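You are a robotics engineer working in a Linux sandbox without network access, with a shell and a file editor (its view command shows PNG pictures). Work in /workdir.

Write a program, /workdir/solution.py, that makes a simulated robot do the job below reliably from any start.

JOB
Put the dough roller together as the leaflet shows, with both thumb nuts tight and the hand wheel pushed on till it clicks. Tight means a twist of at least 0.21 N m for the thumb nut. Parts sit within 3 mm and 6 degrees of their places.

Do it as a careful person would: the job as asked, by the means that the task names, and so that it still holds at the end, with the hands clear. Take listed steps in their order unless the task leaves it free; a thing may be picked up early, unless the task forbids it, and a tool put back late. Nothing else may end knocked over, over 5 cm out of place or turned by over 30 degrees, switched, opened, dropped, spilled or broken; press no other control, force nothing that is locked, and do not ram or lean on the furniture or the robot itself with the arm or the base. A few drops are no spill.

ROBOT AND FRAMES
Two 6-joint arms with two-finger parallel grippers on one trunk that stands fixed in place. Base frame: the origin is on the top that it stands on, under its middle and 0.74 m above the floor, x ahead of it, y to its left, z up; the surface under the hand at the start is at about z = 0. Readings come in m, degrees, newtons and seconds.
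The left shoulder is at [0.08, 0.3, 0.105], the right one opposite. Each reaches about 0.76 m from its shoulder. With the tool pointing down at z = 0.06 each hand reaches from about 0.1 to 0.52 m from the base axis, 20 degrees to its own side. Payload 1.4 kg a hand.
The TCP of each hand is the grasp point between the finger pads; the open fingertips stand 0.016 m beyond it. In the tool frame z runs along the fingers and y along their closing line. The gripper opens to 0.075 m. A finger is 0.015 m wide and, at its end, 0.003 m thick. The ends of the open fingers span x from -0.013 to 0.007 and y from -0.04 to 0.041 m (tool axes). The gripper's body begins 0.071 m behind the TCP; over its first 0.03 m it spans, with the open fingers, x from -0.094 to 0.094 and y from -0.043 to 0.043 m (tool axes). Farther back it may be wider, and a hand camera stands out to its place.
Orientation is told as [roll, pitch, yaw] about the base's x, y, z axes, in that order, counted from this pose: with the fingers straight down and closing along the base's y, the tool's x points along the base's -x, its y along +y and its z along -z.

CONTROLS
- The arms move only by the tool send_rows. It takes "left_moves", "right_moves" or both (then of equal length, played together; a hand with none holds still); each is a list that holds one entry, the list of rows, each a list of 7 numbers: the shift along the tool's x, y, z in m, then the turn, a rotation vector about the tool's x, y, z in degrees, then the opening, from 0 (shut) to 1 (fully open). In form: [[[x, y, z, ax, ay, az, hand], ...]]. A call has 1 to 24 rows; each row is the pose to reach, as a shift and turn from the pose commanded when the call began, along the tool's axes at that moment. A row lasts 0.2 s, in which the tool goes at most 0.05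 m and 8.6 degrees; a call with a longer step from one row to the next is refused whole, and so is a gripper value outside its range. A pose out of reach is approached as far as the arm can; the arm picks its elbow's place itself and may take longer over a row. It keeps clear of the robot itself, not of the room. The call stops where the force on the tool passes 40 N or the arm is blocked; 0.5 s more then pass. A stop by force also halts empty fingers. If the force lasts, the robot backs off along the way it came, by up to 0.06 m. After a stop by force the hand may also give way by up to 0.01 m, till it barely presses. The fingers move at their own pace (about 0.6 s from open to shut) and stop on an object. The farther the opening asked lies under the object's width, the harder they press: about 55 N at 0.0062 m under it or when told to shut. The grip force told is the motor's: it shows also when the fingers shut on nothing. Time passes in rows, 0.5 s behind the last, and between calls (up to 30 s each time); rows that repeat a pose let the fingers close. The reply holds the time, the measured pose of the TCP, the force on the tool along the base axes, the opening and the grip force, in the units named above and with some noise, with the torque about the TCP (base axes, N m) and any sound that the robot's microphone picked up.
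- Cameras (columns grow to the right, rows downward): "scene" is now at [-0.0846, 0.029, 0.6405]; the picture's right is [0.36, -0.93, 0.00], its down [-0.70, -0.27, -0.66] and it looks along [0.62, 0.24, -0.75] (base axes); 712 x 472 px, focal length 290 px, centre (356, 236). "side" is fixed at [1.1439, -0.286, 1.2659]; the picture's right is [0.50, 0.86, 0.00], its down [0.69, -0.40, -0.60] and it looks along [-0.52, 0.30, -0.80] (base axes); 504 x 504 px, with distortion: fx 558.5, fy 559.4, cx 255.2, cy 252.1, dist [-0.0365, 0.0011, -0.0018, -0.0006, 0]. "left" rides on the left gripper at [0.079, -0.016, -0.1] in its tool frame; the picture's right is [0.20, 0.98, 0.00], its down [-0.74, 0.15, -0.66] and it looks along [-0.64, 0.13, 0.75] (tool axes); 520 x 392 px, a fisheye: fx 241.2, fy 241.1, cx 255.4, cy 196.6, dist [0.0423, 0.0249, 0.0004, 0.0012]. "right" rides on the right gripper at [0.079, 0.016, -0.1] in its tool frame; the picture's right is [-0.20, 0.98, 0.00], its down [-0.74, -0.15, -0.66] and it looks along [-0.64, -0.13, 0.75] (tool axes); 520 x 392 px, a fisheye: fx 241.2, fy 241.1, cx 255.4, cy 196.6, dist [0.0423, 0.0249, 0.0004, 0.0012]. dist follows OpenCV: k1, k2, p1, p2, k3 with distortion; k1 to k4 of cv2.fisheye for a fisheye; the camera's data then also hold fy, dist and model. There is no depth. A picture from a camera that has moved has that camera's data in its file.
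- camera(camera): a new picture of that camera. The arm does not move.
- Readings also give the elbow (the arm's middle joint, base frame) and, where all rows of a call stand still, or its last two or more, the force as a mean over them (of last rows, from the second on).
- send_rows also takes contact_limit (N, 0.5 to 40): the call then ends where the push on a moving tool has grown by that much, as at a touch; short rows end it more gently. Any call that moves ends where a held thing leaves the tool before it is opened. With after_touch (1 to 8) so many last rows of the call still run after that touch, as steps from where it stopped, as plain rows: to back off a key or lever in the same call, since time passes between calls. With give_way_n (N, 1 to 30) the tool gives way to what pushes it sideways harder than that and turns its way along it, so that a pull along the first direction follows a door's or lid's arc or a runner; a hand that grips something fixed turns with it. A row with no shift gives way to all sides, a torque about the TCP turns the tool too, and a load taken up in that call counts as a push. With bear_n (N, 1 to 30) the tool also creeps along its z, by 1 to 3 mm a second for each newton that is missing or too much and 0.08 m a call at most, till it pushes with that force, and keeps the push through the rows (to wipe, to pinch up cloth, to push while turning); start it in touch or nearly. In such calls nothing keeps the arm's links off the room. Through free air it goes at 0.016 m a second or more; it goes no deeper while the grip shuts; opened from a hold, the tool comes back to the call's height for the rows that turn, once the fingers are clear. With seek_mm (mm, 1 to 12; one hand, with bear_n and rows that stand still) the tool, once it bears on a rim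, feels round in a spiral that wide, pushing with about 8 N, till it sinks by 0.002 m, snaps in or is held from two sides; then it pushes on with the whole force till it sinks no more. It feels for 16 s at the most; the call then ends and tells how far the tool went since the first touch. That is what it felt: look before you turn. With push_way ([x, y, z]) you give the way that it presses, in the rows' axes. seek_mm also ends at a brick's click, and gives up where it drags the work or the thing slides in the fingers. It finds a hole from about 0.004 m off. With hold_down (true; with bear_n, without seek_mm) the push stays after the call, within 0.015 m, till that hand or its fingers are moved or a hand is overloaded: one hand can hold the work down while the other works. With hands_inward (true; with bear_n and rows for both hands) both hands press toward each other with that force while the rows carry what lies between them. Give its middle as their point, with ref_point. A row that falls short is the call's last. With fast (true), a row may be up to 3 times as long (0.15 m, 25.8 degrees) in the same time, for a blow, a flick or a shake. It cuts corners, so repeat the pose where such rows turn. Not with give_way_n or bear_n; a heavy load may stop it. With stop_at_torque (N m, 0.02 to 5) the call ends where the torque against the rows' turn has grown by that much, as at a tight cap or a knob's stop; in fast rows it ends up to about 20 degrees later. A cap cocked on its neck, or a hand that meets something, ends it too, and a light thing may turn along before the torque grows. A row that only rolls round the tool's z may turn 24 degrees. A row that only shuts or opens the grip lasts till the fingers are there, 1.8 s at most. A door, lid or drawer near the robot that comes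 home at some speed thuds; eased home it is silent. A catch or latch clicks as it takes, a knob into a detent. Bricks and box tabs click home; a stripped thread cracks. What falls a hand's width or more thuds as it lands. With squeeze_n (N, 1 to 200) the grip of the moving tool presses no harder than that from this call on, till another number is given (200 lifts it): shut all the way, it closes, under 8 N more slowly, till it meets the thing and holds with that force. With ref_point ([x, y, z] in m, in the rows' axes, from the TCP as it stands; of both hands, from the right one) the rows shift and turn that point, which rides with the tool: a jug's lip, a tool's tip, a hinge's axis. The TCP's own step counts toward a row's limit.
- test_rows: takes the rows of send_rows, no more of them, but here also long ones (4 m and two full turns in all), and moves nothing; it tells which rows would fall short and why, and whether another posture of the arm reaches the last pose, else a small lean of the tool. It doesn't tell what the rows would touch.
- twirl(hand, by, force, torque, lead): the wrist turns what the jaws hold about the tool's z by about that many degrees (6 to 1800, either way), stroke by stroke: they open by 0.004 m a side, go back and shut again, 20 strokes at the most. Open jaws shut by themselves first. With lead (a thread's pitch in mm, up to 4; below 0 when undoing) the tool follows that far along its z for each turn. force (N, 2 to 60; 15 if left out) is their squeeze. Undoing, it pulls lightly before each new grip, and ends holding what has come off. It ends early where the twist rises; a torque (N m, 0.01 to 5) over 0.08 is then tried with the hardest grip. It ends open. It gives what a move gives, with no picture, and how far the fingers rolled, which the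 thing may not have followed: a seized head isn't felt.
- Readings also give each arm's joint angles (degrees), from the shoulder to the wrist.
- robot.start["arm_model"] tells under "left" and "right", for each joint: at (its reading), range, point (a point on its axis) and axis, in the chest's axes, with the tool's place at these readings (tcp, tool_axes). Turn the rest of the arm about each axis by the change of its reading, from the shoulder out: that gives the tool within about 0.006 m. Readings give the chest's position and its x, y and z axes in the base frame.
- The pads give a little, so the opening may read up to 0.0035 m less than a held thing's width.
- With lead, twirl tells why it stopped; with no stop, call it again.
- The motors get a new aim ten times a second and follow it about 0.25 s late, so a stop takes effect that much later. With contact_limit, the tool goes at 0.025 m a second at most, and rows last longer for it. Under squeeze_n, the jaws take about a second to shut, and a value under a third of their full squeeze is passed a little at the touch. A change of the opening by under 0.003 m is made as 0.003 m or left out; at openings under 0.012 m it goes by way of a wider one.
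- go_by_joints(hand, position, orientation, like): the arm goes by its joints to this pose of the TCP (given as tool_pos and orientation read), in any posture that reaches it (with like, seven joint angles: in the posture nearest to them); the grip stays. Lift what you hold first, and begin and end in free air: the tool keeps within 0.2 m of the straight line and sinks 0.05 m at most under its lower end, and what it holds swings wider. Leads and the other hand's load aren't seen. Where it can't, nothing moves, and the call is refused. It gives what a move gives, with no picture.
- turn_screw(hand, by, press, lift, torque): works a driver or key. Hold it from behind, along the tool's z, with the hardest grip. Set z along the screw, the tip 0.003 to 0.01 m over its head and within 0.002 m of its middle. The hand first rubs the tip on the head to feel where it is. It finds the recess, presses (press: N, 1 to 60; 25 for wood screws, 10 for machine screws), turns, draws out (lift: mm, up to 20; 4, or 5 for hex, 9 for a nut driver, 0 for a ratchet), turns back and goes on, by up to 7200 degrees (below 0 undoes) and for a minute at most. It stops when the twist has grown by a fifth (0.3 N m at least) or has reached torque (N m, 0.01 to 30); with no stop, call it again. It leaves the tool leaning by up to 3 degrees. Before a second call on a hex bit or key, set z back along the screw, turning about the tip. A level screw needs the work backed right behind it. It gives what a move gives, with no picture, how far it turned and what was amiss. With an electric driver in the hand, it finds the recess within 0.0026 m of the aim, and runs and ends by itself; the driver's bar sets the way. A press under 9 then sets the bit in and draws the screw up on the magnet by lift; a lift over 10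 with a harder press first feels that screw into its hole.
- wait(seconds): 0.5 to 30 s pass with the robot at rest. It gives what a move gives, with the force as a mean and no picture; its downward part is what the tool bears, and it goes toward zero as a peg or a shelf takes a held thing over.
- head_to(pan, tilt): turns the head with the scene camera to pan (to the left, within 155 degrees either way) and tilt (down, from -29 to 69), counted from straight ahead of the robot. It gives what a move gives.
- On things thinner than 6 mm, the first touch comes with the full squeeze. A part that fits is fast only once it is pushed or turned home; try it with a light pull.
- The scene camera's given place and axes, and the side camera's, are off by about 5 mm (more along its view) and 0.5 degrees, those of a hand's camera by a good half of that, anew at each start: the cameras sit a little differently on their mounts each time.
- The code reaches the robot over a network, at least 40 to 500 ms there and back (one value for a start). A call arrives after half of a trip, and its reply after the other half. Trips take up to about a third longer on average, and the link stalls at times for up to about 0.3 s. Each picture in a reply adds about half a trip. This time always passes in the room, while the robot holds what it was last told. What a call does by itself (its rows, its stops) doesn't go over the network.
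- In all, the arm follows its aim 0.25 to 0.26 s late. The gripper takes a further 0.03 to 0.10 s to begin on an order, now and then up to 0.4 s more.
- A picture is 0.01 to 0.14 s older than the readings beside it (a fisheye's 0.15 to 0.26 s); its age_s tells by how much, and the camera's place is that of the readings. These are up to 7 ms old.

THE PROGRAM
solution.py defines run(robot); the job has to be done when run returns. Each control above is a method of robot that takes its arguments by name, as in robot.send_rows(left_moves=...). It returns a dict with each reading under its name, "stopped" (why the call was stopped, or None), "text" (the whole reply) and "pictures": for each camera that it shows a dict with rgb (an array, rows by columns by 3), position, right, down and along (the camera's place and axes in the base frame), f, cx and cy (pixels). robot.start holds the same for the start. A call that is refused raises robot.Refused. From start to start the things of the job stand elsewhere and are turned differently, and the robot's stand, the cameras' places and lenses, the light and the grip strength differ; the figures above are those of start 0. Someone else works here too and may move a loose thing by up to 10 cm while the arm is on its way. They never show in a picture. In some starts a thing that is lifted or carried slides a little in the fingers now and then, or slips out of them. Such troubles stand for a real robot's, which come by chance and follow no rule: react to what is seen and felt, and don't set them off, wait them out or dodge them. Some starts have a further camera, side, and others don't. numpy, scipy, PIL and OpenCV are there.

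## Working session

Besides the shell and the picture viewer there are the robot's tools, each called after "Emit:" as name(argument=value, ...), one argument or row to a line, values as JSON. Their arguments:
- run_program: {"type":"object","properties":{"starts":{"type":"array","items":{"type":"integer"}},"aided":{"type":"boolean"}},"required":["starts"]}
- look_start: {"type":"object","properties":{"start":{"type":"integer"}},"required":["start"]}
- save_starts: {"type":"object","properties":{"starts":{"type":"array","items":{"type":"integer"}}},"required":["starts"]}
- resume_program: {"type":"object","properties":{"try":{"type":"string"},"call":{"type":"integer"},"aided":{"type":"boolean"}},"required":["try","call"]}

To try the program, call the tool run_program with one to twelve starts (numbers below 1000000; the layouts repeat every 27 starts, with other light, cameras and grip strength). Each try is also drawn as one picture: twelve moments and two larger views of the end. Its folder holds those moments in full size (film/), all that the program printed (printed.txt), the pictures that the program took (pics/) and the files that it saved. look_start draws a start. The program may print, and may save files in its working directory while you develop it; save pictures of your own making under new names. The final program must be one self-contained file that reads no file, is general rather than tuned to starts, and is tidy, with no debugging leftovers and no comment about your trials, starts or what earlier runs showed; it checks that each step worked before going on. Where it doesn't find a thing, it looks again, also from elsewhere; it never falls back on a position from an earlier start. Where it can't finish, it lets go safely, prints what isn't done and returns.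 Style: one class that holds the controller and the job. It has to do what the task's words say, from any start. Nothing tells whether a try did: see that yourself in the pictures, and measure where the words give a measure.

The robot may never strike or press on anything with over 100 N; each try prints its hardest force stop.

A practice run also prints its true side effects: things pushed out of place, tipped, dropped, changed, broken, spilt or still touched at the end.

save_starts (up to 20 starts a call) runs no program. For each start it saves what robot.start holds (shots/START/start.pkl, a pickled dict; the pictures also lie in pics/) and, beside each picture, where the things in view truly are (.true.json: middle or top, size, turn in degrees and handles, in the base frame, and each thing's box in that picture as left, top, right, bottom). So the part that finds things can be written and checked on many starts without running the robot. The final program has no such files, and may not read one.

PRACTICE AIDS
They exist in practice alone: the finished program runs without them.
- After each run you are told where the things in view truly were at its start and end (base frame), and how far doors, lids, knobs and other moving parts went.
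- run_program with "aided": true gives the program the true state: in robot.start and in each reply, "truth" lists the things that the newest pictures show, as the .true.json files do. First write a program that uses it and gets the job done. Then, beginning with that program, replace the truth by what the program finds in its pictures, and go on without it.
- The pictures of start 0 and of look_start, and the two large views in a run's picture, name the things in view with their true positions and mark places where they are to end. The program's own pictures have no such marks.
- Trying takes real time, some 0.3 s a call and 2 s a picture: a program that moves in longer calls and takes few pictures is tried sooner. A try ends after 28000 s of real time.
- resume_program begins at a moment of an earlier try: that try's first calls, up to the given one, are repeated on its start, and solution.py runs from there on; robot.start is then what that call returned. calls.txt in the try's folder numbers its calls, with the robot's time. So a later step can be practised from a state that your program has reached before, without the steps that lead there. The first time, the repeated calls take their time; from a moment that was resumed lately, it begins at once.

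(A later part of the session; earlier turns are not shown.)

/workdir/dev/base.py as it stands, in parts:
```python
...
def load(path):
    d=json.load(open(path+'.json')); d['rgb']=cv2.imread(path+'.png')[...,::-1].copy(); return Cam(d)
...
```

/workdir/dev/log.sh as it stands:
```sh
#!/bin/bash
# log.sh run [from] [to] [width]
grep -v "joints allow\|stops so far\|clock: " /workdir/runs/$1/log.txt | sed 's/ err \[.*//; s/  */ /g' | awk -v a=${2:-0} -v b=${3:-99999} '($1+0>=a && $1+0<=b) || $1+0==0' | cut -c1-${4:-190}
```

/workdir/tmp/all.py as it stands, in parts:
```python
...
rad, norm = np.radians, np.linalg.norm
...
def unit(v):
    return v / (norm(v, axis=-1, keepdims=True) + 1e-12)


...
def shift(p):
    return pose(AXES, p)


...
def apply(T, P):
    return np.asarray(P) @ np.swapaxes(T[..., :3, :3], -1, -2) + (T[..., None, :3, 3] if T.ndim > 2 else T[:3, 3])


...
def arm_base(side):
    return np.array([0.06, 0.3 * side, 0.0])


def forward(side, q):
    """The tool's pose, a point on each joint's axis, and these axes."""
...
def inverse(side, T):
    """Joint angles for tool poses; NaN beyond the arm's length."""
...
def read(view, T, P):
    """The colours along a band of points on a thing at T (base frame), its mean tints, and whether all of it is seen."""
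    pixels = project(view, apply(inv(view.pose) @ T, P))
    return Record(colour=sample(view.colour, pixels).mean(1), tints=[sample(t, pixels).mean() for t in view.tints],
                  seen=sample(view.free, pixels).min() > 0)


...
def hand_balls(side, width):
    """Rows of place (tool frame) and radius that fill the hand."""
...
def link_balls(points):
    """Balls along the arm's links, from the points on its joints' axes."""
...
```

```bash
cd /workdir && F='sight left frame\|sight right frame\|held True\|trim'; dev/log.sh 025_start19 0 80 | grep -v "$F" | cut -c1-230; echo; dev/log.sh 025_start26 0 160 | grep -v "$F" | cut -c1-230
```

```text
 0 only ['bearing', 'drive', 'wheel']
 4 tins []
 4 search ['bearing', 'drive roller']
 4 route left 1 to [ 75. -15. 95. 82. 0. 0.]
 5 route right 1 to [-130. 20. 62. 80. 0. 0.]
 6 route left 1 to [145. 45. 25. 80. 0. 0.]
 9 tins [array([ 220., -440.])]
 9 known drive(560,292) wheel(191,-122) plate(162,138) plate(307,-308) bridg(672,507) block(-48,-117) block(87,9) beari(23,88) cap(112,-180) beari(65,164) nut(169,-255)
 11 tins [array([ 220., -440.]), array([ 405., -589.])]
 11 route left 1 to [-80. 45. 25. 80. 0. 0.]
 15 tins [array([ 220., -440.]), array([ 405., -589.])]
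 15 known drive(560,292) wheel(191,-122) plate(162,138) plate(307,-308) bridg(672,507) block(-48,-117) block(87,9) beari(23,88) cap(112,-180) beari(65,164) nut(169,-255) upper(593,363) nut(1
 15 route left 1 to [-40. -15. 95. 82. 0. 0.]
 17 known drive(560,292) wheel(191,-122) plate(162,138) plate(307,-308) bridg(672,507) block(-48,-117) block(87,9) beari(23,88) cap(112,-180) beari(65,164) nut(169,-255) upper(593,363) nut(1
 17 missing {}
 17 ===== bearing [ 0. 116. 47.7] clock 45.6 real 63
 17 pick left bearing at [23.91 88.29 -2.05] yaw -27 merit -2.31 z [ 0.26 -0. -0.97] stop [0.28 0.26]
 17 route left 2 to [-123. -13. 132. 64. 17. 86.]
 20 sight left bearing q 0.90 n 78 [-12.9 28.51 0.05 0.21 -0.04 -0.36]
 24 picked True F [-0. -1. -2.] w 25.3
 24 put_down
 24 route left 2 to [-31. -18. 138. 57. 17. 107.]
 28 let_go
 31 pick left bearing at [280.23 263.92 0. ] yaw 45 merit -0.74 z [ 0.42 0. -0.91] stop None
 31 route left 3 to [-15. -17. 131. 54. 23. -55.]
 33 REACH ["left hand out of reach, approached as far as the arm can: row 14 (row 14: the arm can't take that pose from this posture; short by 0.014 m and 2.0 degrees)"]
 35 sight left bearing q 0.00 n 0 None
 35 picked False F [ 0. -0. -3.] w 50.2
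 35 pick left bearing at [ 65.79 164.1 0.67] yaw 81 merit -3.78 z [ 0.26 -0. -0.97] stop [0.28 0.26]
 35 route left 3 to [-87. -7. 127. 77. 2. -0.]
 37 REACH ['left hand out of reach, approached as far as the arm can: row 2 (row 2: joint 4 at its end (1 is at the shoulder); short by 0.033 m and 8.0 degrees)']
 39 sight left bearing q 0.00 n 0 None
 39 picked False F [-1. -0. 0.] w 50.2
 39 search ['bearing']
 39 route left 1 to [ 75. -15. 95. 82. 0. 0.]
 40 REACH ['left hand out of reach, approached as far as the arm can: row 2 (row 2: joint 4 at its end (1 is at the shoulder); short by 0.016 m and 4.0 degrees)']
 41 route left 1 to [145. 45. 25. 80. 0. 0.]
 42 REACH ['left hand out of reach, approached as far as the arm can: row 4 (row 4: joint 4 at its end (1 is at the shoulder); short by 0.009 m and 2.0 degrees)']
 45 tins [array([ 220., -440.]), array([ 405., -589.])]
 45 route left 1 to [ 75. -15. 95. 82. 0. 0.]
 46 REACH ['left hand out of reach, approached as far as the arm can: row 2 (row 2: joint 4 at its end (1 is at the shoulder); short by 0.034 m and 7.0 degrees)']
 47 route left 1 to [145. 45. 25. 80. 0. 0.]
 48 REACH ['left hand out of reach, approached as far as the arm can: row 4 (row 4: joint 4, 6 at its end (1 is at the shoulder); short by 0.033 m and 6.0 degrees)']
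 51 tins [array([ 220., -440.]), array([ 405., -589.])]
 51 route left 1 to [-80. 45. 25. 80. 0. 0.]
 52 REACH ['left hand out of reach, approached as far as the arm can: row 3 (row 3: joint 4, 6 at its end (1 is at the shoulder); short by 0.011 m and 2.0 degrees)']
 55 tins [array([ 220., -440.]), array([ 405., -589.])]
 55 route left 1 to [-40. -15. 95. 82. 0. 0.]
 56 REACH ['left hand out of reach, approached as far as the arm can: row 1 (row 1: joint 4 at its end (1 is at the shoulder); short by 0.009 m and 1.0 degrees)']
 58 route left 1 to [ 75. -15. 95. 82. 0. 0.]
 59 REACH ['left hand out of reach, approached as far as the arm can: row 1 (row 1: joint 4 at its end (1 is at the shoulder); short by 0.005 m and 1.0 degrees)']
 60 route right 1 to [ 20. -15. 95. 82. 0. 0.]
 63 route right 1 to [-75. -15. 95. 82. 0. 0.]
 64 route left 1 to [ 45. -15. 95. 82. 0. 0.]
 65 REACH ['left hand out of reach, approached as far as the arm can: row 1 (row 1: joint 4 at its end (1 is at the shoulder); short by 0.007 m and 1.0 degrees)']
 67 route left 1 to [ 75. -15. 95. 82. 0. 0.]
 68 REACH ['left hand out of reach, approached as far as the arm can: row 1 (row 1: joint 4 at its end (1 is at the shoulder); short by 0.008 m and 1.0 degrees)']
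 69 route right 1 to [ 65. -15. 95. 82. 0. 0.]
 71 route right 1 to [-75. -15. 95. 82. 0. 0.]
 72 route left 1 to [-85. -15. 95. 82. 0. 0.]
 73 REACH ['left hand out of reach, approached as far as the arm can: row 1 (row 1: joint 4 at its end (1 is at the shoulder); short by 0.006 m and 1.0 degrees)']
 75 route left 1 to [ 0. -15. 95. 82. 0. 0.]
 76 REACH ['left hand out of reach, approached as far as the arm can: row 1 (row 1: joint 4 at its end (1 is at the shoulder); short by 0.009 m and 1.0 degrees)']
 78 route left 1 to [ 85. -15. 95. 82. 0. 0.]
 79 REACH ['left hand out of reach, approached as far as the arm can: row 1 (row 1: joint 4 at its end (1 is at the shoulder); short by 0.008 m and 1.0 degrees)']

 0 only ['bearing', 'drive', 'wheel']
 4 tins []
 4 search ['bearing', 'drive roller']
 4 route left 1 to [ 75. -15. 95. 82. 0. 0.]
 5 route right 1 to [-130. 20. 62. 80. 0. 0.]
 6 route left 1 to [145. 45. 25. 80. 0. 0.]
 9 tins [array([ 697., -518.])]
 9 known drive(335,335) wheel(280,-232) plate(282,-91) plate(227,-403) bridg(444,535) block(129,-54) cap(185,-235) beari(335,-341) cap(190,-183) beari(126,-226) nut(544,-8) nut(13,-134)
 11 tins [array([ 697., -518.]), array([ 441., -559.])]
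 11 known drive(335,335) wheel(280,-232) plate(282,-91) plate(227,-403) bridg(444,535) block(129,-54) cap(185,-235) beari(335,-341) cap(190,-183) beari(126,-226) nut(544,-8) nut(13,-134) blo
 11 route left 1 to [-80. 45. 25. 80. 0. 0.]
 15 tins [array([ 697., -518.]), array([ 441., -559.])]
 15 known drive(335,335) wheel(280,-232) plate(282,-91) plate(227,-403) bridg(444,535) block(129,-54) cap(185,-235) beari(335,-341) cap(190,-183) beari(126,-226) nut(544,-8) nut(13,-134) blo
 15 missing {}
 15 ===== bearing [ 0. 116. 47.7] clock 43.4 real 57
 15 pick right bearing at [ 335.31 -341.3 -3.6 ] yaw -35 merit -2.09 z [ 0.09 0. -1. ] stop [0.16 0.1 ]
 15 route left 1 to [ 75. -15. 95. 82. 0. 0.]
 17 route right 2 to [-11. 4. 112. 58. -4. 22.]
 20 sight right bearing q 0.87 n 140 [ 0.63 3.31 -0.05 -0.05 -0.07 -0.27]
 24 picked True F [ 0. -1. -2.] w 25.1
 24 put_down
 24 route right 2 to [77. 36. 70. 68. -3. 8.]
 29 let_go
 32 pick left bearing at [158.83 101.18 0. ] yaw 68 merit -0.59 z [-0.26 0. -0.97] stop None
 32 route right 2 to [-75. -15. 95. 82. 0. 0.]
 34 route left 2 to [-66. -15. 128. 54. -12. 40.]
 37 sight left bearing q 0.86 n 157 [ -0.56 -11.21 0.57 -0.08 0.03 -0.11]
 41 picked True F [ 0. 0. -1.] w 25.0
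 41 put_in
 41 route left 1 to [-19. 5. 83. 75. 1. -10.]
 47 let_down from [-0.1 0.4 91.72 0.09 -0.52 0.11]
 50 let_down True at [-0.77 0.49 19.17 0.27 0.52 -0.18] F [ 4. -2. 0.] w 25.0
 50 let_go
 54 put True
 55 inspect bearing q [0.93 0.76 0.66 0.66 0.59 0.38 0.28 0.24 0.38 0.37 0.32 0.28 0.34 0.31 0.26 0.25] n 86 [-0.06 0.14 -0.47 1.08 -0.32 0.02]
 55 ===== bearing [ 0. -116. 47.7] clock 139.1 real 201
 55 pick left bearing at [ 126.02 -226.21 -1.97] yaw 77 merit -2.91 z [-0.71 0. -0.71] stop None
 55 route left 2 to [-77. 32. 83. 26. -29. 27.]
 58 sight left bearing q 0.82 n 170 [-2.73 -7.03 6.09 -0.55 -0.03 -0.55]
 59 REACH ["left hand out of reach, approached as far as the arm can: row 2 (row 2: the arm would meet the robot's body; short by 0.013 m and 1.0 degrees)"]
 61 REACH ["left hand out of reach, approached as far as the arm can: row 5 (row 5: the arm would meet the robot's body; short by 0.015 m and 1.0 degrees)"]
 63 REACH ["left hand out of reach, approached as far as the arm can: row 5 (row 5: the arm would meet the robot's body; short by 0.02 m and 2.0 degrees)"]
 65 REACH ["left hand out of reach, approached as far as the arm can: row 2 (row 2: the arm would meet the robot's body; short by 0.015 m and 1.0 degrees)"]
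 67 REACH ["left hand out of reach, approached as far as the arm can: row 4 (row 4: the arm would meet the robot's body; short by 0.003 m and 1.0 degrees)"]
 69 REACH ["left hand out of reach, approached as far as the arm can: row 2 (row 2: the arm would meet the robot's body; short by 0.048 m and 4.0 degrees)"]
 73 picked False F [ 1. -3. 1.] w 74.6
 73 pick right bearing at [ 123.3 -233.24 4.12] yaw 76 merit -3.76 z [-0.5 0. -0.87] stop None
 73 route left 2 to [ 75. -15. 95. 82. 0. 0.]
 75 route right 1 to [ 58. -1. 129. 80. -4. -4.]
 76 STOPPED send_rows stopped in row 20 (right hand): the arm was blocked (arm near the robot's body); the commanded pose is now the measured one
 76 REACH ["right hand out of reach, approached as far as the arm can: row 19 (row 19: the arm would meet the robot's body; short by 0.007 m and 4.0 degrees)"]
 78 sight right bearing q 0.90 n 80 [ 2.71 9.36 -0.32 0.15 -0.08 0.59]
 79 REACH ["right hand out of reach, approached as far as the arm can: row 2 (row 2: the arm would meet the robot's body; short by 0.013 m and 4.0 degrees)"]
 81 REACH ["right hand out of reach, approached as far as the arm can: row 2 (row 2: the arm would meet the robot's body; short by 0.014 m and 4.0 degrees)"]
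 83 REACH ["right hand out of reach, approached as far as the arm can: row 5 (row 5: the arm would meet the robot's body; short by 0.012 m and 4.0 degrees)"]
 85 REACH ["right hand out of reach, approached as far as the arm can: row 2 (row 2: the arm would meet the robot's body; short by 0.021 m and 3.0 degrees)"]
 87 REACH ["right hand out of reach, approached as far as the arm can: row 2 (row 2: the arm would meet the robot's body; short by 0.027 m and 4.0 degrees)"]
 89 REACH ["right hand out of reach, approached as far as the arm can: row 2 (row 2: the arm would meet the robot's body; short by 0.026 m and 4.0 degrees)"]
 93 picked False F [ 3. 0. -0.] w 75.0
 93 pick right bearing at [ 126. -223.89 3.8 ] yaw 77 merit -3.75 z [-0.42 0. -0.91] stop None
 93 route right 1 to [ 68. -4. 129. 78. -6. -10.]
 94 REACH ["right hand out of reach, approached as far as the arm can: row 5 (row 5: the arm would meet the robot's body; short by 0.012 m and 7.0 degrees)"]
 96 sight right bearing q 0.92 n 105 [-0.15 0.58 -0.1 0.13 -0.03 0.06]
 97 REACH ["right hand out of reach, approached as far as the arm can: row 2 (row 2: the arm would meet the robot's body; short by 0.01 m and 2.0 degrees)"]
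 99 REACH ["right hand out of reach, approached as far as the arm can: row 2 (row 2: the arm would meet the robot's body; short by 0.022 m and 6.0 degrees)"]
 101 REACH ["right hand out of reach, approached as far as the arm can: row 2 (row 2: the arm would meet the robot's body; short by 0.022 m and 6.0 degrees)"]
 103 REACH ["right hand out of reach, approached as far as the arm can: row 2 (row 2: the arm would meet the robot's body; short by 0.019 m and 2.0 degrees)"]
 105 REACH ["right hand out of reach, approached as far as the arm can: row 2 (row 2: the arm would meet the robot's body; short by 0.028 m and 3.0 degrees)"]
 107 REACH ["right hand out of reach, approached as far as the arm can: row 2 (row 2: the arm would meet the robot's body; short by 0.029 m and 3.0 degrees)"]
 111 picked False F [-1. 1. -0.] w 75.0
 111 pick left bearing at [ 125.85 -223.31 3.7 ] yaw 77 merit -4.67 z [-0.71 0. -0.71] stop None
 111 route right 1 to [-75. -15. 95. 82. 0. 0.]
 112 route left 3 to [-77. 30. 84. 26. -29. 27.]
 115 sight left bearing q 0.81 n 169 [-0.5 -7.87 1.06 -0.01 0.15 -0.82]
 116 REACH ["left hand out of reach, approached as far as the arm can: row 2 (row 2: the arm would meet the robot's body; short by 0.015 m and 0.0 degrees)"]
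 118 REACH ["left hand out of reach, approached as far as the arm can: row 5 (row 5: the arm would meet the robot's body; short by 0.014 m and 1.0 degrees)"]
 120 REACH ["left hand out of reach, approached as far as the arm can: row 5 (row 5: the arm would meet the robot's body; short by 0.013 m and 1.0 degrees)"]
 122 REACH ["left hand out of reach, approached as far as the arm can: row 2 (row 2: the arm would meet the robot's body; short by 0.013 m and 0.0 degrees)"]
 124 REACH ["left hand out of reach, approached as far as the arm can: row 5 (row 5: the arm would meet the robot's body; short by 0.044 m and 3.0 degrees)"]
 126 REACH ["left hand out of reach, approached as far as the arm can: row 2 (row 2: the arm would meet the robot's body; short by 0.039 m and 4.0 degrees)"]
 130 picked False F [-0. 1. -2.] w 74.6
 130 pick left bearing at [ 125.35 -231.17 4.76] yaw 76 merit -5.99 z [-0.71 0. -0.71] stop None
 130 route left 1 to [-75. 39. 68. 43. -39. 44.]
 132 sight left bearing q 0.87 n 198 [ 0.92 0.49 -0.38 -0. 0.05 0.57]
 133 REACH ["left hand out of reach, approached as far as the arm can: row 2 (row 2: the arm would meet the robot's body; short by 0.011 m and 0.0 degrees)"]
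 135 REACH ["left hand out of reach, approached as far as the arm can: row 5 (row 5: the arm would meet the robot's body; short by 0.023 m and 2.0 degrees)"]
 137 REACH ["left hand out of reach, approached as far as the arm can: row 5 (row 5: the arm would meet the robot's body; short by 0.023 m and 2.0 degrees)"]
 139 REACH ["left hand out of reach, approached as far as the arm can: row 2 (row 2: the arm would meet the robot's body; short by 0.018 m and 0.0 degrees)"]
 141 REACH ["left hand out of reach, approached as far as the arm can: row 2 (row 2: the arm would meet the robot's body; short by 0.015 m and 1.0 degrees)"]
 143 REACH ["left hand out of reach, approached as far as the arm can: row 5 (row 5: the arm would meet the robot's body; short by 0.023 m and 1.0 degrees)"]
 147 picked False F [-1. 1. -1.] w 74.6
 147 pick right bearing at [ 126.27 -230.69 4.38] yaw 76 merit -6.30 z [-0.5 0. -0.87] stop None
 147 route left 2 to [ 75. -15. 95. 82. 0. 0.]
 149 route right 1 to [ 76. -2. 130. 79. -9. -15.]
 150 REACH ["right hand out of reach, approached as far as the arm can: row 22 (row 22: the arm would meet the robot's body; short by 0.011 m and 7.0 degrees)"]
 152 sight right bearing q 0.85 n 85 [-0.02 5.97 -0.1 0.09 -0.06 0.48]
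 153 REACH ["right hand out of reach, approached as far as the arm can: row 4 (row 4: the arm would meet the robot's body; short by 0.008 m and 3.0 degrees)"]
 153 route right 1 to [-75. -15. 95. 82. 0. 0.]
 154 REACH ["right hand out of reach, approached as far as the arm can: row 1 (row 1: the arm would meet the robot's body; short by 0.007 m and 2.0 degrees)"]
 154 END fitted 1 clock 303.0 real 423
```

```bash
cd /workdir && ls runs/025_start26/pics | head; cat dev/mont.py; python3 dev/mont.py tmp/m.jpg 2 1 0 $(ls runs/025_start26/pics/*scene.png | head -4)
```

```text
000_left.json
000_left.png
000_right.json
000_right.png
000_scene.json
000_scene.png
000_side.json
000_side.png
004_scene.json
004_scene.png
import sys,cv2,numpy as np
# usage: mont.py out cols scale rot files...
out,cols,sc,rot=sys.argv[1],int(sys.argv[2]),float(sys.argv[3]),int(sys.argv[4]); ims=[]
for f in sys.argv[5:]:
    im=cv2.imread(f)
    if rot and ('left' in f or 'right' in f): im=im[::-1,::-1]
    im=cv2.resize(im,None,fx=sc,fy=sc,interpolation=cv2.INTER_CUBIC if sc>=1 else cv2.INTER_AREA)
    cv2.putText(im,f.split('/')[-1][:-4],(2,14),0,0.5,(0,255,255),1); ims.append(im)
h=max(i.shape[0] for i in ims);w=max(i.shape[1] for i in ims);rows=-(-len(ims)//cols)
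W=np.zeros((rows*h,cols*w,3),np.uint8)
for k,im in enumerate(ims): W[k//cols*h:k//cols*h+im.shape[0],k%cols*w:k%cols*w+im.shape[1]]=im
cv2.imwrite(out,W)
```

View /workdir/tmp/m.jpg

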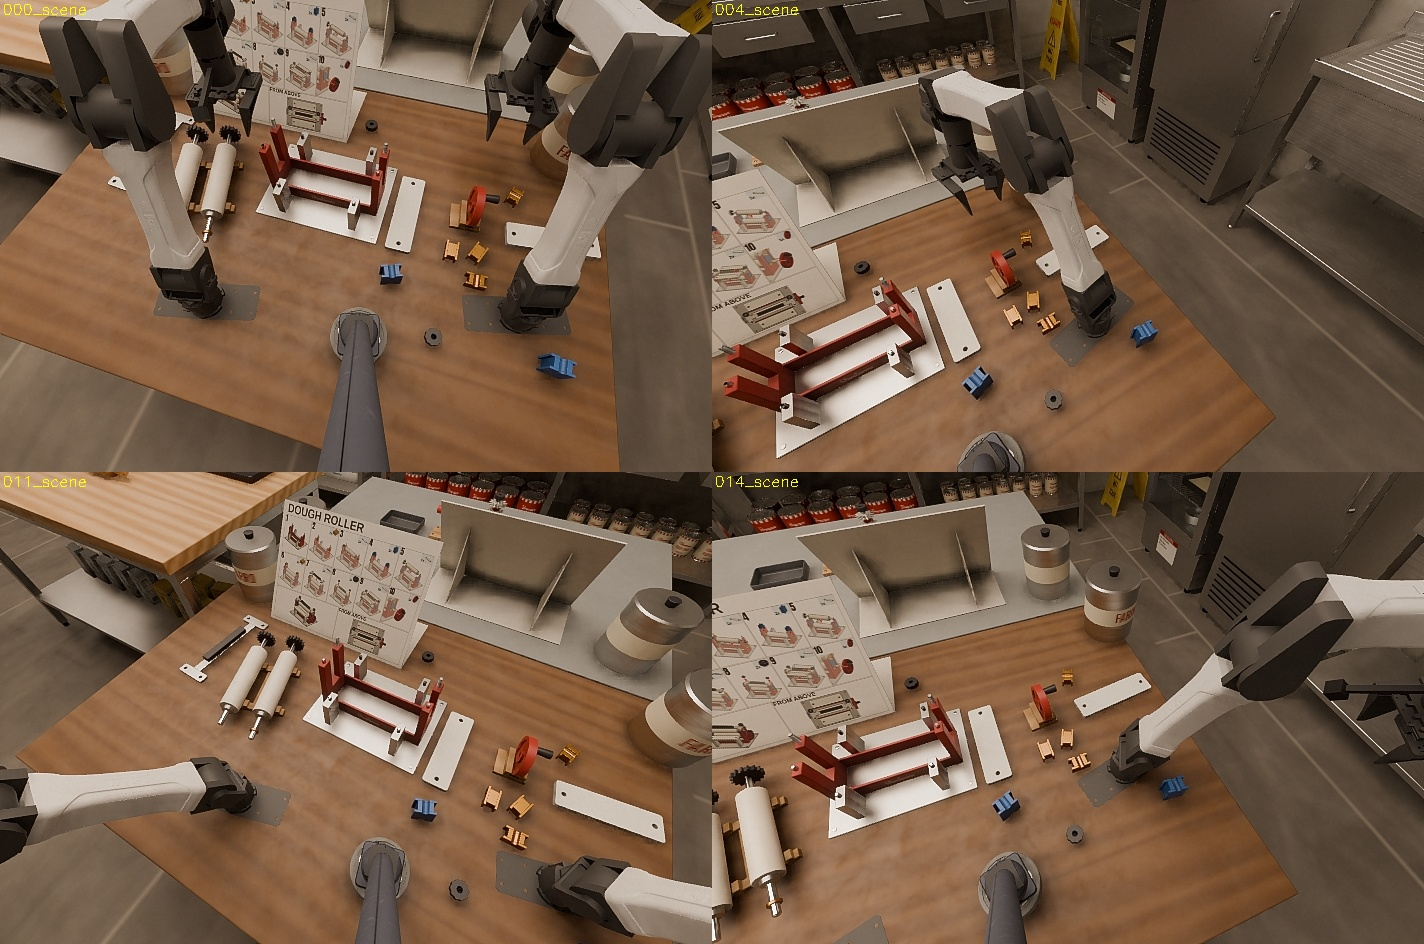

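```bash
cd /workdir && cat > tmp/p7.py <<'E'
exec(open('dev/fake.py').read())
from scipy.optimize import least_squares
D=pickle.load(open('tmp/probe.pkl','rb'));hb=hand_balls(1,.045);R=hb[:,3]
B=[];C=[]
for cfg,T,bad,why,short in D:
    if not why or 'body' not in why or bad[0]==1: continue
    k=bad[0]-1;out=unit((T[k-1]-T[k])[:3,3]);b=shift(out*min(short,.0139)*.75)@T[k]
    r=norm((b[:3,3]-arm_base(1))[:2])
    P=apply(b,hb[:,:3]);L=link_balls(forward(1,inverse(1,b))[1])
    if min((norm(P[:,:2],axis=1)-R).min(),(norm(L[:,:2],axis=1)-L[:,3]).min())<.08: continue
    B.append(b);C.append((*cfg,r))
B=np.array(B);C=np.array(C);q=inverse(1,B);print(len(B))
P=apply(B,hb[:,:3])-arm_base(1)
_,pts,_=forward(1,q);s=np.linspace(0,1,15)[:,None];L=pts[:,1,None]*(1-s)+pts[:,2,None]*s-arm_base(1)
up=(norm(P[:,:,None]-L[:,None],axis=-1)-R[:,None]).min((1,2))
def parts(p):
    d=np.abs(P)-[.036,.1,p[0]];a=(norm(np.maximum(d,0),axis=-1)-R).min(1)-p[1]
    b=(np.hypot(norm(P[...,:2],axis=-1),np.maximum(P[...,2]-p[2],0))-R).min(1)-p[3]
    c=(norm(P-(pts[:,1]-arm_base(1))[:,None],axis=-1)-R).min(1)-p[5]
    return np.array([a,b,up-p[4],c])
for x0 in ([.01,.03,.07,.065,.05,.06],[.0,.04,.03,.07,.05,.07]):
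  r=least_squares(lambda p:parts(p).min(0),x0,loss='soft_l1',f_scale=.005,bounds=([-.01,0,0,0,0,0],[.06,.08,.2,.12,.1,.12]));e=parts(r.x).min(0)
  print(r.x,'rms %.1f'%(1e3*e.std()),np.percentile(e*1e3,[1,10,50,90,99]).round(0),np.bincount(parts(r.x).argmin(0)))
w=parts(r.x).argmin(0)
for k in range(4): print(k,(w==k).sum(),np.percentile(e[w==k]*1e3,[5,25,50,75,95]).round(0) if (w==k).any() else '')
for k in np.argsort(e)[np.r_[0:8,-14:0]]:print(C[k,:6].round(2),(parts(r.x)[:,k]*1e3).round(), np.degrees(q[k]).round(0))
E
python3 tmp/p7.py
```

```text
346
[0.0546 0.0096 0.1047 0.     0.0294 0.0545] rms 7.9 [-17. -13.   0.   8.  12.] [131   0  32 183]
[-0.01    0.0291  0.0159  0.0416  0.0292  0.0563] rms 10.0 [-21. -15.   0.  10.  24.] [ 97   0  31 218]
0 97 [-20.  -8.   0.   7.  19.]
1 0 
2 31 [-4. -2. -0.  1.  7.]
3 218 [-18.  -9.   1.   5.  14.]
[-39.85  29.84 -20.66 -79.86   0.02   0.11] [  6.  20. -11. -28.] [ 23. -26. 160.  53. -35. -10.]
[-60.46 -33.29  25.32 -14.82   0.02   0.08] [-21.  29.  34.  16.] [-77.  14. 136.  68.  15. -29.]
[-61.98 -31.84  -8.74 -40.32   0.02   0.07] [-21.   3.  38.  11.] [-46.   6. 141.  66.   0. -27.]
[-62.44  -7.66 -15.87 -46.97   0.02   0.07] [-21.   8.   6.  -7.] [-31. -16. 150.  61. -10. -15.]
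[-58.44 -34.31  21.42  23.29   0.02   0.12] [-21.  50.  15.  26.] [-77.  21. 128.  70.  11.   8.]
[-48.14 -17.99  -4.37 -44.52   0.02   0.07] [-21.   3.  20.  -7.] [-32. -12. 148.  63.   1. -29.]
[ 3.57 32.66 21.61 37.98  0.02  0.2 ] [ 37.  22.   8. -20.] [-27. -20. 154.  29.  35.   7.]
[-54.12  19.17 -19.53  -5.35   0.03   0.2 ] [ 67.  59.   8. -19.] [-36. -16. 142.  42. -24.  13.]
[-79.63 -26.07 -32.55  59.45   0.03   0.14] [17. 78. 83. 56.] [-66.  11. 126.  76. -26.  73.]
[-46.15 -35.59 -18.42 -97.25   0.03   0.12] [18. 46. 56. 29.] [-20.  10. 132.  77.  -3. -77.]
[ 27.46  -5.75 -12.42 -94.82   0.02   0.13] [19. 58. 47. 20.] [ 56. -14. 147.  59.  -8. -66.]
[-60.89   2.44 -16.79  74.77   0.06   0.14] [32. 77. 46. 19.] [-58. -29. 139.  69. -17.  78.]
[-55.76  13.56  23.13  86.84   0.03   0.17] [20. 84. 65. 40.] [-93. -13. 147.  50.  26.  46.]
[ 37.72  32.51 -12.06  45.84   0.02   0.21] [21. 65. 65. 38.] [ 39. -35. 158.  24. -13.  47.]
[-45.75  14.94  16.07  84.13   0.03   0.16] [21. 73. 53. 26.] [-81. -23. 150.  50.  22.  47.]
[-41.15  10.03 -11.27  93.98   0.02   0.16] [24. 70. 49. 22.] [-46. -35. 154.  51. -10.  89.]
[-62.88  26.06  28.41  88.86   0.06   0.16] [33. 81. 35. 22.] [-112.  -18.  147.   59.   37.   31.]
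[-73.26   4.97   5.74 -94.24   0.06   0.15] [32. 88. 51. 24.] [-62. -33. 141.  66.   5. -83.]
[-71.02 -24.17 -16.5  -46.57   0.06   0.12] [33. 56. 52. 25.] [-50.   2. 129.  78.  -7. -28.]
[-56.83  18.72  12.01  75.91   0.03   0.17] [26. 84. 56. 30.] [-87. -26. 151.  45.  20.  46.]
[-35.75  25.08  27.85 107.64   0.06   0.17] [33. 84. 56. 29.] [-84. -19. 148.  58.  36.  51.]
[-74.53  31.04 -24.91  98.7    0.02   0.22] [34. 94. 64. 37.] [-61. -36. 162.  29. -31. 112.]
```

```bash
cd /workdir && F='sight left frame\|sight right frame\|held True\|trim\|route'; dev/log.sh 025_start13 | grep -v "$F" | cut -c1-200 | awk 'NR<12 || $1>120'; echo; dev/log.sh 025_start6 | grep -v "$F" | cut -c1-170; dev/log.sh 025_start25 | grep -v "$F" | cut -c1-170;  dev/log.sh 025_start10 | grep -v "$F" | cut -c1-170
```

```text
 0 only ['bearing', 'drive', 'block', 'upper', 'cap']
 4 tins [array([ 206., -752.])]
 4 search ['bearing', 'drive roller']
 10 tins [array([ 206., -752.]), array([ 570., -470.]), array([ 808., -502.])]
 10 known drive(441,339) upper(446,417) wheel(443,-258) plate(396,-123) plate(610,-180) bridg(509,560) block(329,-216) block(144,-193) cap(248,-158) beari(356,-441) beari(257,102) cap(216,-2
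 10 missing {}
 10 ===== bearing [ 0. 116. 47.7] clock 23.0 real 36
 10 pick left bearing at [257.48 102.79 -0.03] yaw 60 merit -0.65 z [-0.26 0. -0.97] stop None
 13 sight left bearing q 0.82 n 159 [ 2.97 -5.65 0.59 0.01 -0.15 0.39]
 17 picked True F [ 2. 0. -2.] w 25.2
 17 put_in
 124 picked True F [-0. -2. -0.] w 24.7
 124 put_in
 131 let_down from [-0.59 0.38 72.06 -0.34 -0.01 0.64]
 134 let_down True at [-0.34 0.96 3.52 0.21 0.1 -0.25] F [ 1. -1. -1.] w 24.7
 134 let_go
 138 put True
 139 inspect block q [0.82 0.68 0.68 0.61 0.61 0.48 0.52 0.46 0.47 0.36 0.3 0.27 0.21] n 140 [-0.1 0.36 -0.27 -0.24 -0.52 -0.45]
 139 ===== upper roller [ 0. 0. 115.7] clock 285.2 real 486
 139 pick left upper roller at [446.32 418. 34.09] yaw -95 merit -0.17 z [ 0. 0. -1.] stop None
 142 sight left upper roller q 0.96 n 220 [ 0.02 -1.2 -2.75 -0.1 0.71 -0.86]
 148 picked True F [-3. 0. -7.] w 43.4
 148 put_in
 156 let_down from [-0.1 0.89 15.37 0.18 -1.16 0.11]
 158 let_down True at [ 0.06 -0.61 -0.33 0.69 0.99 0.01] F [-4. 3. -8.] w 43.4
 158 let_go
 162 put True
 163 inspect upper roller q [0.82 0.73 0.6 ] n 178 [ 0.26 -0.08 1.31 -1.84 -0. 0.08]
 163 ===== cap [ 0. 116. 115.7] clock 332.0 real 566
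 163 pick left cap at [ 248.55 -158.37 -0.42] yaw -10 merit -0.83 z [ 0.34 0. -0.94] stop None
 165 sight left cap q 0.88 n 183 [ 4.81 -2.19 2.03 -0.26 -0.27 0.91]
 171 picked True F [-3. 11. -5.] w 24.7
 171 put_in
 177 let_down from [-0.98 0.43 26.26 0.58 -0.8 0.68]
 179 let_down True at [ 0.26 -0.17 5.72 0.93 1.99 -1.09] F [ 2. -1. -1.] w 24.7
 179 let_go
 183 put True
 184 inspect cap q [0.88 0.74 0.55 0.6 0.48] n 132 [-0.07 0.31 -0.39 0.14 -0.15 -0.3 ]
 184 ===== cap [ 0. -116. 115.7] clock 372.1 real 625
 184 pick right cap at [ 216.98 -264.89 -2.6 ] yaw -18 merit -2.13 z [ 0. 0. -1.] stop [0.24 0.1 ]
 187 sight right cap q 0.85 n 157 [ 1.5 -1.69 0.26 -0.09 -0. 0.05]
 187 picked False F [ 1. -0. -0.] w 50.7
 187 search ['cap']
 192 tins [array([ 206., -752.]), array([ 570., -470.]), array([ 808., -502.])]
 195 tins [array([ 206., -752.]), array([ 570., -470.]), array([ 808., -502.])]
 200 tins [array([ 206., -752.]), array([ 570., -470.]), array([ 808., -502.])]
 222 missing {'cap': 1}
 222 search ['cap']
 226 tins [array([ 206., -752.]), array([ 570., -470.]), array([ 808., -502.])]
 229 tins [array([ 206., -752.]), array([ 570., -470.]), array([ 808., -502.])]
 233 tins [array([ 206., -752.]), array([ 570., -470.]), array([ 808., -502.])]
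 255 missing {'cap': 1}
 257 END fitted 7 clock 569.4 real 886

 0 only ['plate']
 4 tins []
 4 search ['bearing', 'drive roller']
 9 tins [array([ 640., -405.])]
 9 known drive(340,343) upper(350,419) plate(357,-74) plate(551,-190) bridg(442,564) block(195,-263) cap(264,-163) beari(185,17) cap(400,-286) beari(628,1) nut(452,-340) 
 12 tins [array([ 640., -405.]), array([ 852., -392.])]
 12 known drive(340,343) upper(350,419) plate(357,-74) plate(551,-190) bridg(442,564) block(195,-263) cap(264,-163) beari(185,17) cap(400,-286) beari(628,1) nut(452,-340)
 16 tins [array([ 640., -405.]), array([ 852., -392.])]
 22 known drive(340,343) upper(350,419) plate(357,-74) plate(551,-190) bridg(442,564) block(195,-263) cap(264,-163) beari(185,17) cap(400,-286) beari(628,1) nut(452,-340)
 22 missing {}
 22 ===== plate [68. 0. 75.6] clock 64.9 real 77
 22 pick left plate at [357.59 -74.95 -1.02] yaw 70 merit -1.64 z [ 0. -0.57 -0.82] stop None
 26 sight left plate q 0.73 n 208 [ 2.18 -3.73 2.66 -0.21 0.26 0.38]
 30 picked True F [ 1. -1. -2.] w 53.4
 30 put_in
 45 let_down from [ 0.62 -0.32 18.11 -2.82 4.07 -0.99]
 47 let_down False at [ 0.14 -0.51 11.22 -0.23 2.95 -0.8 ] F [-11. -0. -0.] w 53.4
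 55 let_down from [ 1.51 0.22 18.32 -0.24 0.4 -1. ]
 57 let_down False at [ 1.17 -0.02 11.99 -0.22 1.4 -0.97] F [-1. -0. 2.] w 53.4
 63 let_down from [-0.16 -0.04 18.68 -0.51 -0.79 -0.76]
 65 let_down False at [ 3.82 3.73 13.47 -0.86 -0.75 -0.11] F [-3. 0. 1.] w 53.4
 76 let_down from [-1.07 0.38 18.34 0.61 0.44 -0.01]
 79 let_down True at [ 0.65 0.32 3.29 -0.49 -0.51 0.09] F [5. 0. 5.] w 53.4
 79 let_go
 83 put True
 84 inspect plate q [0.83 0.82 0.5 ] n 182 [ 0.52 -0.23 2.49 -0.34 0.92 0.07]
 84 ===== plate [-68. 0. 75.6] clock 196.9 real 298
 84 pick right plate at [ 551.02 -190.15 -1.9 ] yaw 1 merit -2.54 z [ 0. 0.57 -0.82] stop None
 89 sight right plate q 0.99 n 187 [ 0.56 6.9 0.09 -0.08 -0.04 -1.06]
 96 picked True F [ 6. -0. 2.] w 53.4
 96 put_in
 111 let_down from [-0.02 1.92 18.83 -3.58 -1.1 0.15]
 113 let_down False at [ 5.47 -0.13 13.54 -3.61 -1.32 -0.52] F [ -9. -11. -2.] w 53.4
 126 let_down from [ 1.42 -0.12 15.89 -0.08 0.1 1.05]
 128 let_down False at [ 1.71 0.34 8.98 -0.38 0.53 1.04] F [-5. -6. -2.] w 53.4
 137 let_down from [ 0.12 -0.26 16.74 0.23 -0.14 0.59]
 139 let_down False at [ 0.06 -0.55 9.46 -0.25 0.86 0.58] F [-4. -6. -2.] w 53.4
 148 let_down from [-1.52 -0.34 15.51 0.36 0.62 0.61]
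 150 let_down False at [-1.92 -0.7 9.32 -0.09 1.35 0.53] F [-5. -5. -1.] w 53.4
 161 let_down from [ 2.84 -0.56 15.94 -0.57 -1.34 -0.44]
 163 let_down False at [ 4.57 2.83 10.09 -0.25 -0.99 -0.39] F [6. 8. 6.] w 53.4
 177 let_down from [-3.26 0.19 17.14 -0.56 0.33 1. ]
 179 let_down False at [-1.1 1.39 11.29 -0.59 1.25 0.91] F [-1. -4. -1.] w 53.4
 181 put_down
 185 let_go
 188 put False
 188 pick right plate at [ 553.18 -183.75 -1.81] yaw 0 merit -2.49 z [-0. 0.42 -0.91] stop [0.16 0.14]
 191 sight right plate q 0.97 n 263 [ 0.74 -0.47 -6.86 -0.44 0.74 -1.39]
 191 picked False F [ 6. -1. 2.] w 74.9
 191 pick right plate at [ 553.91 -184.22 -8.67] yaw -1 merit -4.86 z [-0. 0.17 -0.98] stop [0.16 0.14]
 193 sight right plate q 0.94 n 271 [-1.24 -0.91 -0.95 -0.3 0.02 0.19]
 193 picked False F [-3. 0. -2.] w 74.9
 193 pick right plate at [ 552.68 -185.13 -9.63] yaw -1 merit -5.30 z [-0. 0.09 -1. ] stop [0.2 0.14]
 195 sight right plate q 0.98 n 332 [-0.81 -0.38 -0.76 -0.09 0.29 0.1 ]
 195 picked False F [-6. -0. -2.] w 74.9
 196 END fitted 1 clock 447.1 real 704
 0 only ['plate']
 4 tins []
 4 search ['bearing', 'drive roller']
 9 tins [array([ 588., -424.]), array([ 819., -432.])]
 9 known drive(368,366) upper(403,440) wheel(385,-204) plate(293,-90) plate(627,-115) bridg(378,576) block(139,86) block(473,-406) beari(430,-74) beari(216,-198) cap(299,
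 9 missing {}
 9 ===== plate [68. 0. 75.6] clock 22.0 real 34
 9 pick left plate at [293.46 -90.58 0.94] yaw 81 merit -1.11 z [ 0. -0.42 -0.91] stop None
 13 sight left plate q 0.83 n 257 [-1.98 -1.02 0.19 -0.02 -0.05 0.34]
 18 picked True F [ 2. -4. -1.] w 53.6
 18 put_in
 32 let_down from [-0.18 -0.37 17.39 0.7 4.78 -2.07]
 34 let_down False at [-0.22 0.13 10.94 1.07 5.62 -2.03] F [-1. -0. 3.] w 53.3
 42 let_down from [ 1.3 -0.61 16.89 -1.87 0.24 -0.25]
 44 let_down False at [ 1.66 0.42 12.82 -0.03 0.21 -0.12] F [-6. 1. 1.] w 53.3
 54 let_down from [ 0.42 0.45 16.98 -0.4 -0.2 -0.53]
 57 let_down True at [ 1.17 0.11 4.07 -0.19 -0.89 0.14] F [ 6. -2. 4.] w 53.3
 57 let_go
 61 put True
 62 inspect plate q [0.92 0.92 0.41] n 206 [ 0.38 -0.11 2.64 -0.35 0.06 -0.07]
 62 ===== plate [-68. 0. 75.6] clock 125.5 real 193
 62 pick left plate at [ 627.38 -115.62 -1.68] yaw 21 merit -3.84 z [ 0. -0.71 -0.71] stop [ 0.28 -0.1 ]
 63 sight left plate q 0.92 n 98 [-0.76 0.79 0.03 0.03 0.01 0.1 ]
 69 LOST plate w 0.0 at [596.54 -39.63 17.58]
 73 picked False F [ 3. -2. 1.] w 74.9
 73 search ['plate']
 78 tins [array([ 588., -424.]), array([ 819., -432.])]
 78 known drive(368,366) upper(403,440) wheel(385,-204) bridg(378,576) block(139,86) block(473,-406) beari(430,-74) beari(216,-198) cap(299,-184) cap(313,-286) nut(149,-2
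 78 missing {}
 80 END fitted 1 clock 172.3 real 257
 0 only ['plate', 'bridge']
 4 tins [array([ 437., -726.])]
 4 search ['bearing', 'drive roller']
 9 tins [array([ 437., -726.]), array([ 690., -345.])]
 9 known drive(388,372) upper(371,451) wheel(464,-213) plate(432,-360) plate(328,-47) bridg(252,646) block(143,-160) block(374,-241) cap(302,-152) beari(173,54) nut(539,-
 12 tins [array([ 437., -726.]), array([ 690., -345.])]
 12 known drive(388,372) upper(371,451) wheel(464,-213) plate(432,-360) plate(328,-47) bridg(252,646) block(143,-160) block(374,-241) cap(302,-152) beari(173,54) nut(539,
 12 missing {}
 12 ===== bridge [ 0. 0. 135.9] clock 32.3 real 44
 12 pick left bridge at [252.82 646.98 2.4 ] yaw -57 merit -1.04 z [ 0. 0.57 -0.82] stop None
 14 sight left bridge q 0.68 n 377 [-1.72 2.49 -1.66 0.54 -0.63 0.13]
 21 picked True F [ 1. 2. -4.] w 21.8
 21 put_in
 35 let_down from [-1.44 0.12 28.4 -0.4 -0.61 -0.18]
 38 let_down True at [ 0.93 0.1 3.15 -0.21 -0.95 0.12] F [2. 0. 2.] w 21.8
 38 let_go
 42 put True
 43 inspect bridge q [0.59 0.58 0.39 0.39 0.34] n 307 [ 0.33 0.23 2.9 0.27 -0.73 0.24]
 43 ===== plate [68. 0. 75.6] clock 107.0 real 164
 43 pick left plate at [328.49 -47.07 -2.3 ] yaw 74 merit -1.95 z [ 0. 0. -1.] stop None
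 45 sight left plate q 0.97 n 300 [ 0.33 0.36 2.87 -0.48 -0.51 0.09]
 50 picked True F [-1. 2. -2.] w 53.6
 50 put_in
 63 let_down from [ 0.61 0.02 18.47 0.13 -1.34 -0.03]
 66 let_down True at [ 0.87 -0.2 4.11 -0.81 -0.76 0.41] F [ 4. -3. 4.] w 53.6
 66 let_go
 70 put True
 71 inspect plate q [0.6 0.6 0.6] n 247 [-0.29 -0.1 0.17 1.08 -0.12 -0. ]
 71 ===== plate [-68. 0. 75.6] clock 174.0 real 285
 71 pick right plate at [ 432.41 -360.24 -2.26] yaw -88 merit -3.21 z [ 0. 0. -1.] stop [0.16 0.14]
 74 sight right plate q 0.96 n 288 [ 1.9 -4.32 1.02 0.05 -0.37 -0.1 ]
 78 picked True F [ 1. -0. -1.] w 53.6
 78 put_down
 83 let_go
 86 pick left plate at [159.29 139.52 0. ] yaw 90 merit -1.46 z [ 0. 0. -1.] stop None
 90 sight left plate q 0.96 n 291 [13.19 0.12 1.93 -0.38 -0.6 -0.41]
 94 picked True F [-0. 0. -1.] w 53.6
 94 put_in
 102 let_down from [-0.27 -0.28 16.79 -0.95 -0.55 -0.51]
 105 let_down True at [-0.62 -0.75 3.4 -0.63 -0.46 -0.27] F [ 1. -1. 4.] w 53.6
 105 let_go
 109 put True
 110 inspect plate q [0.66 0.66 0.66] n 197 [-0.23 0.02 1.25 -0.95 0.31 -0.22]
 112 END fitted 3 clock 290.8 real 463
```

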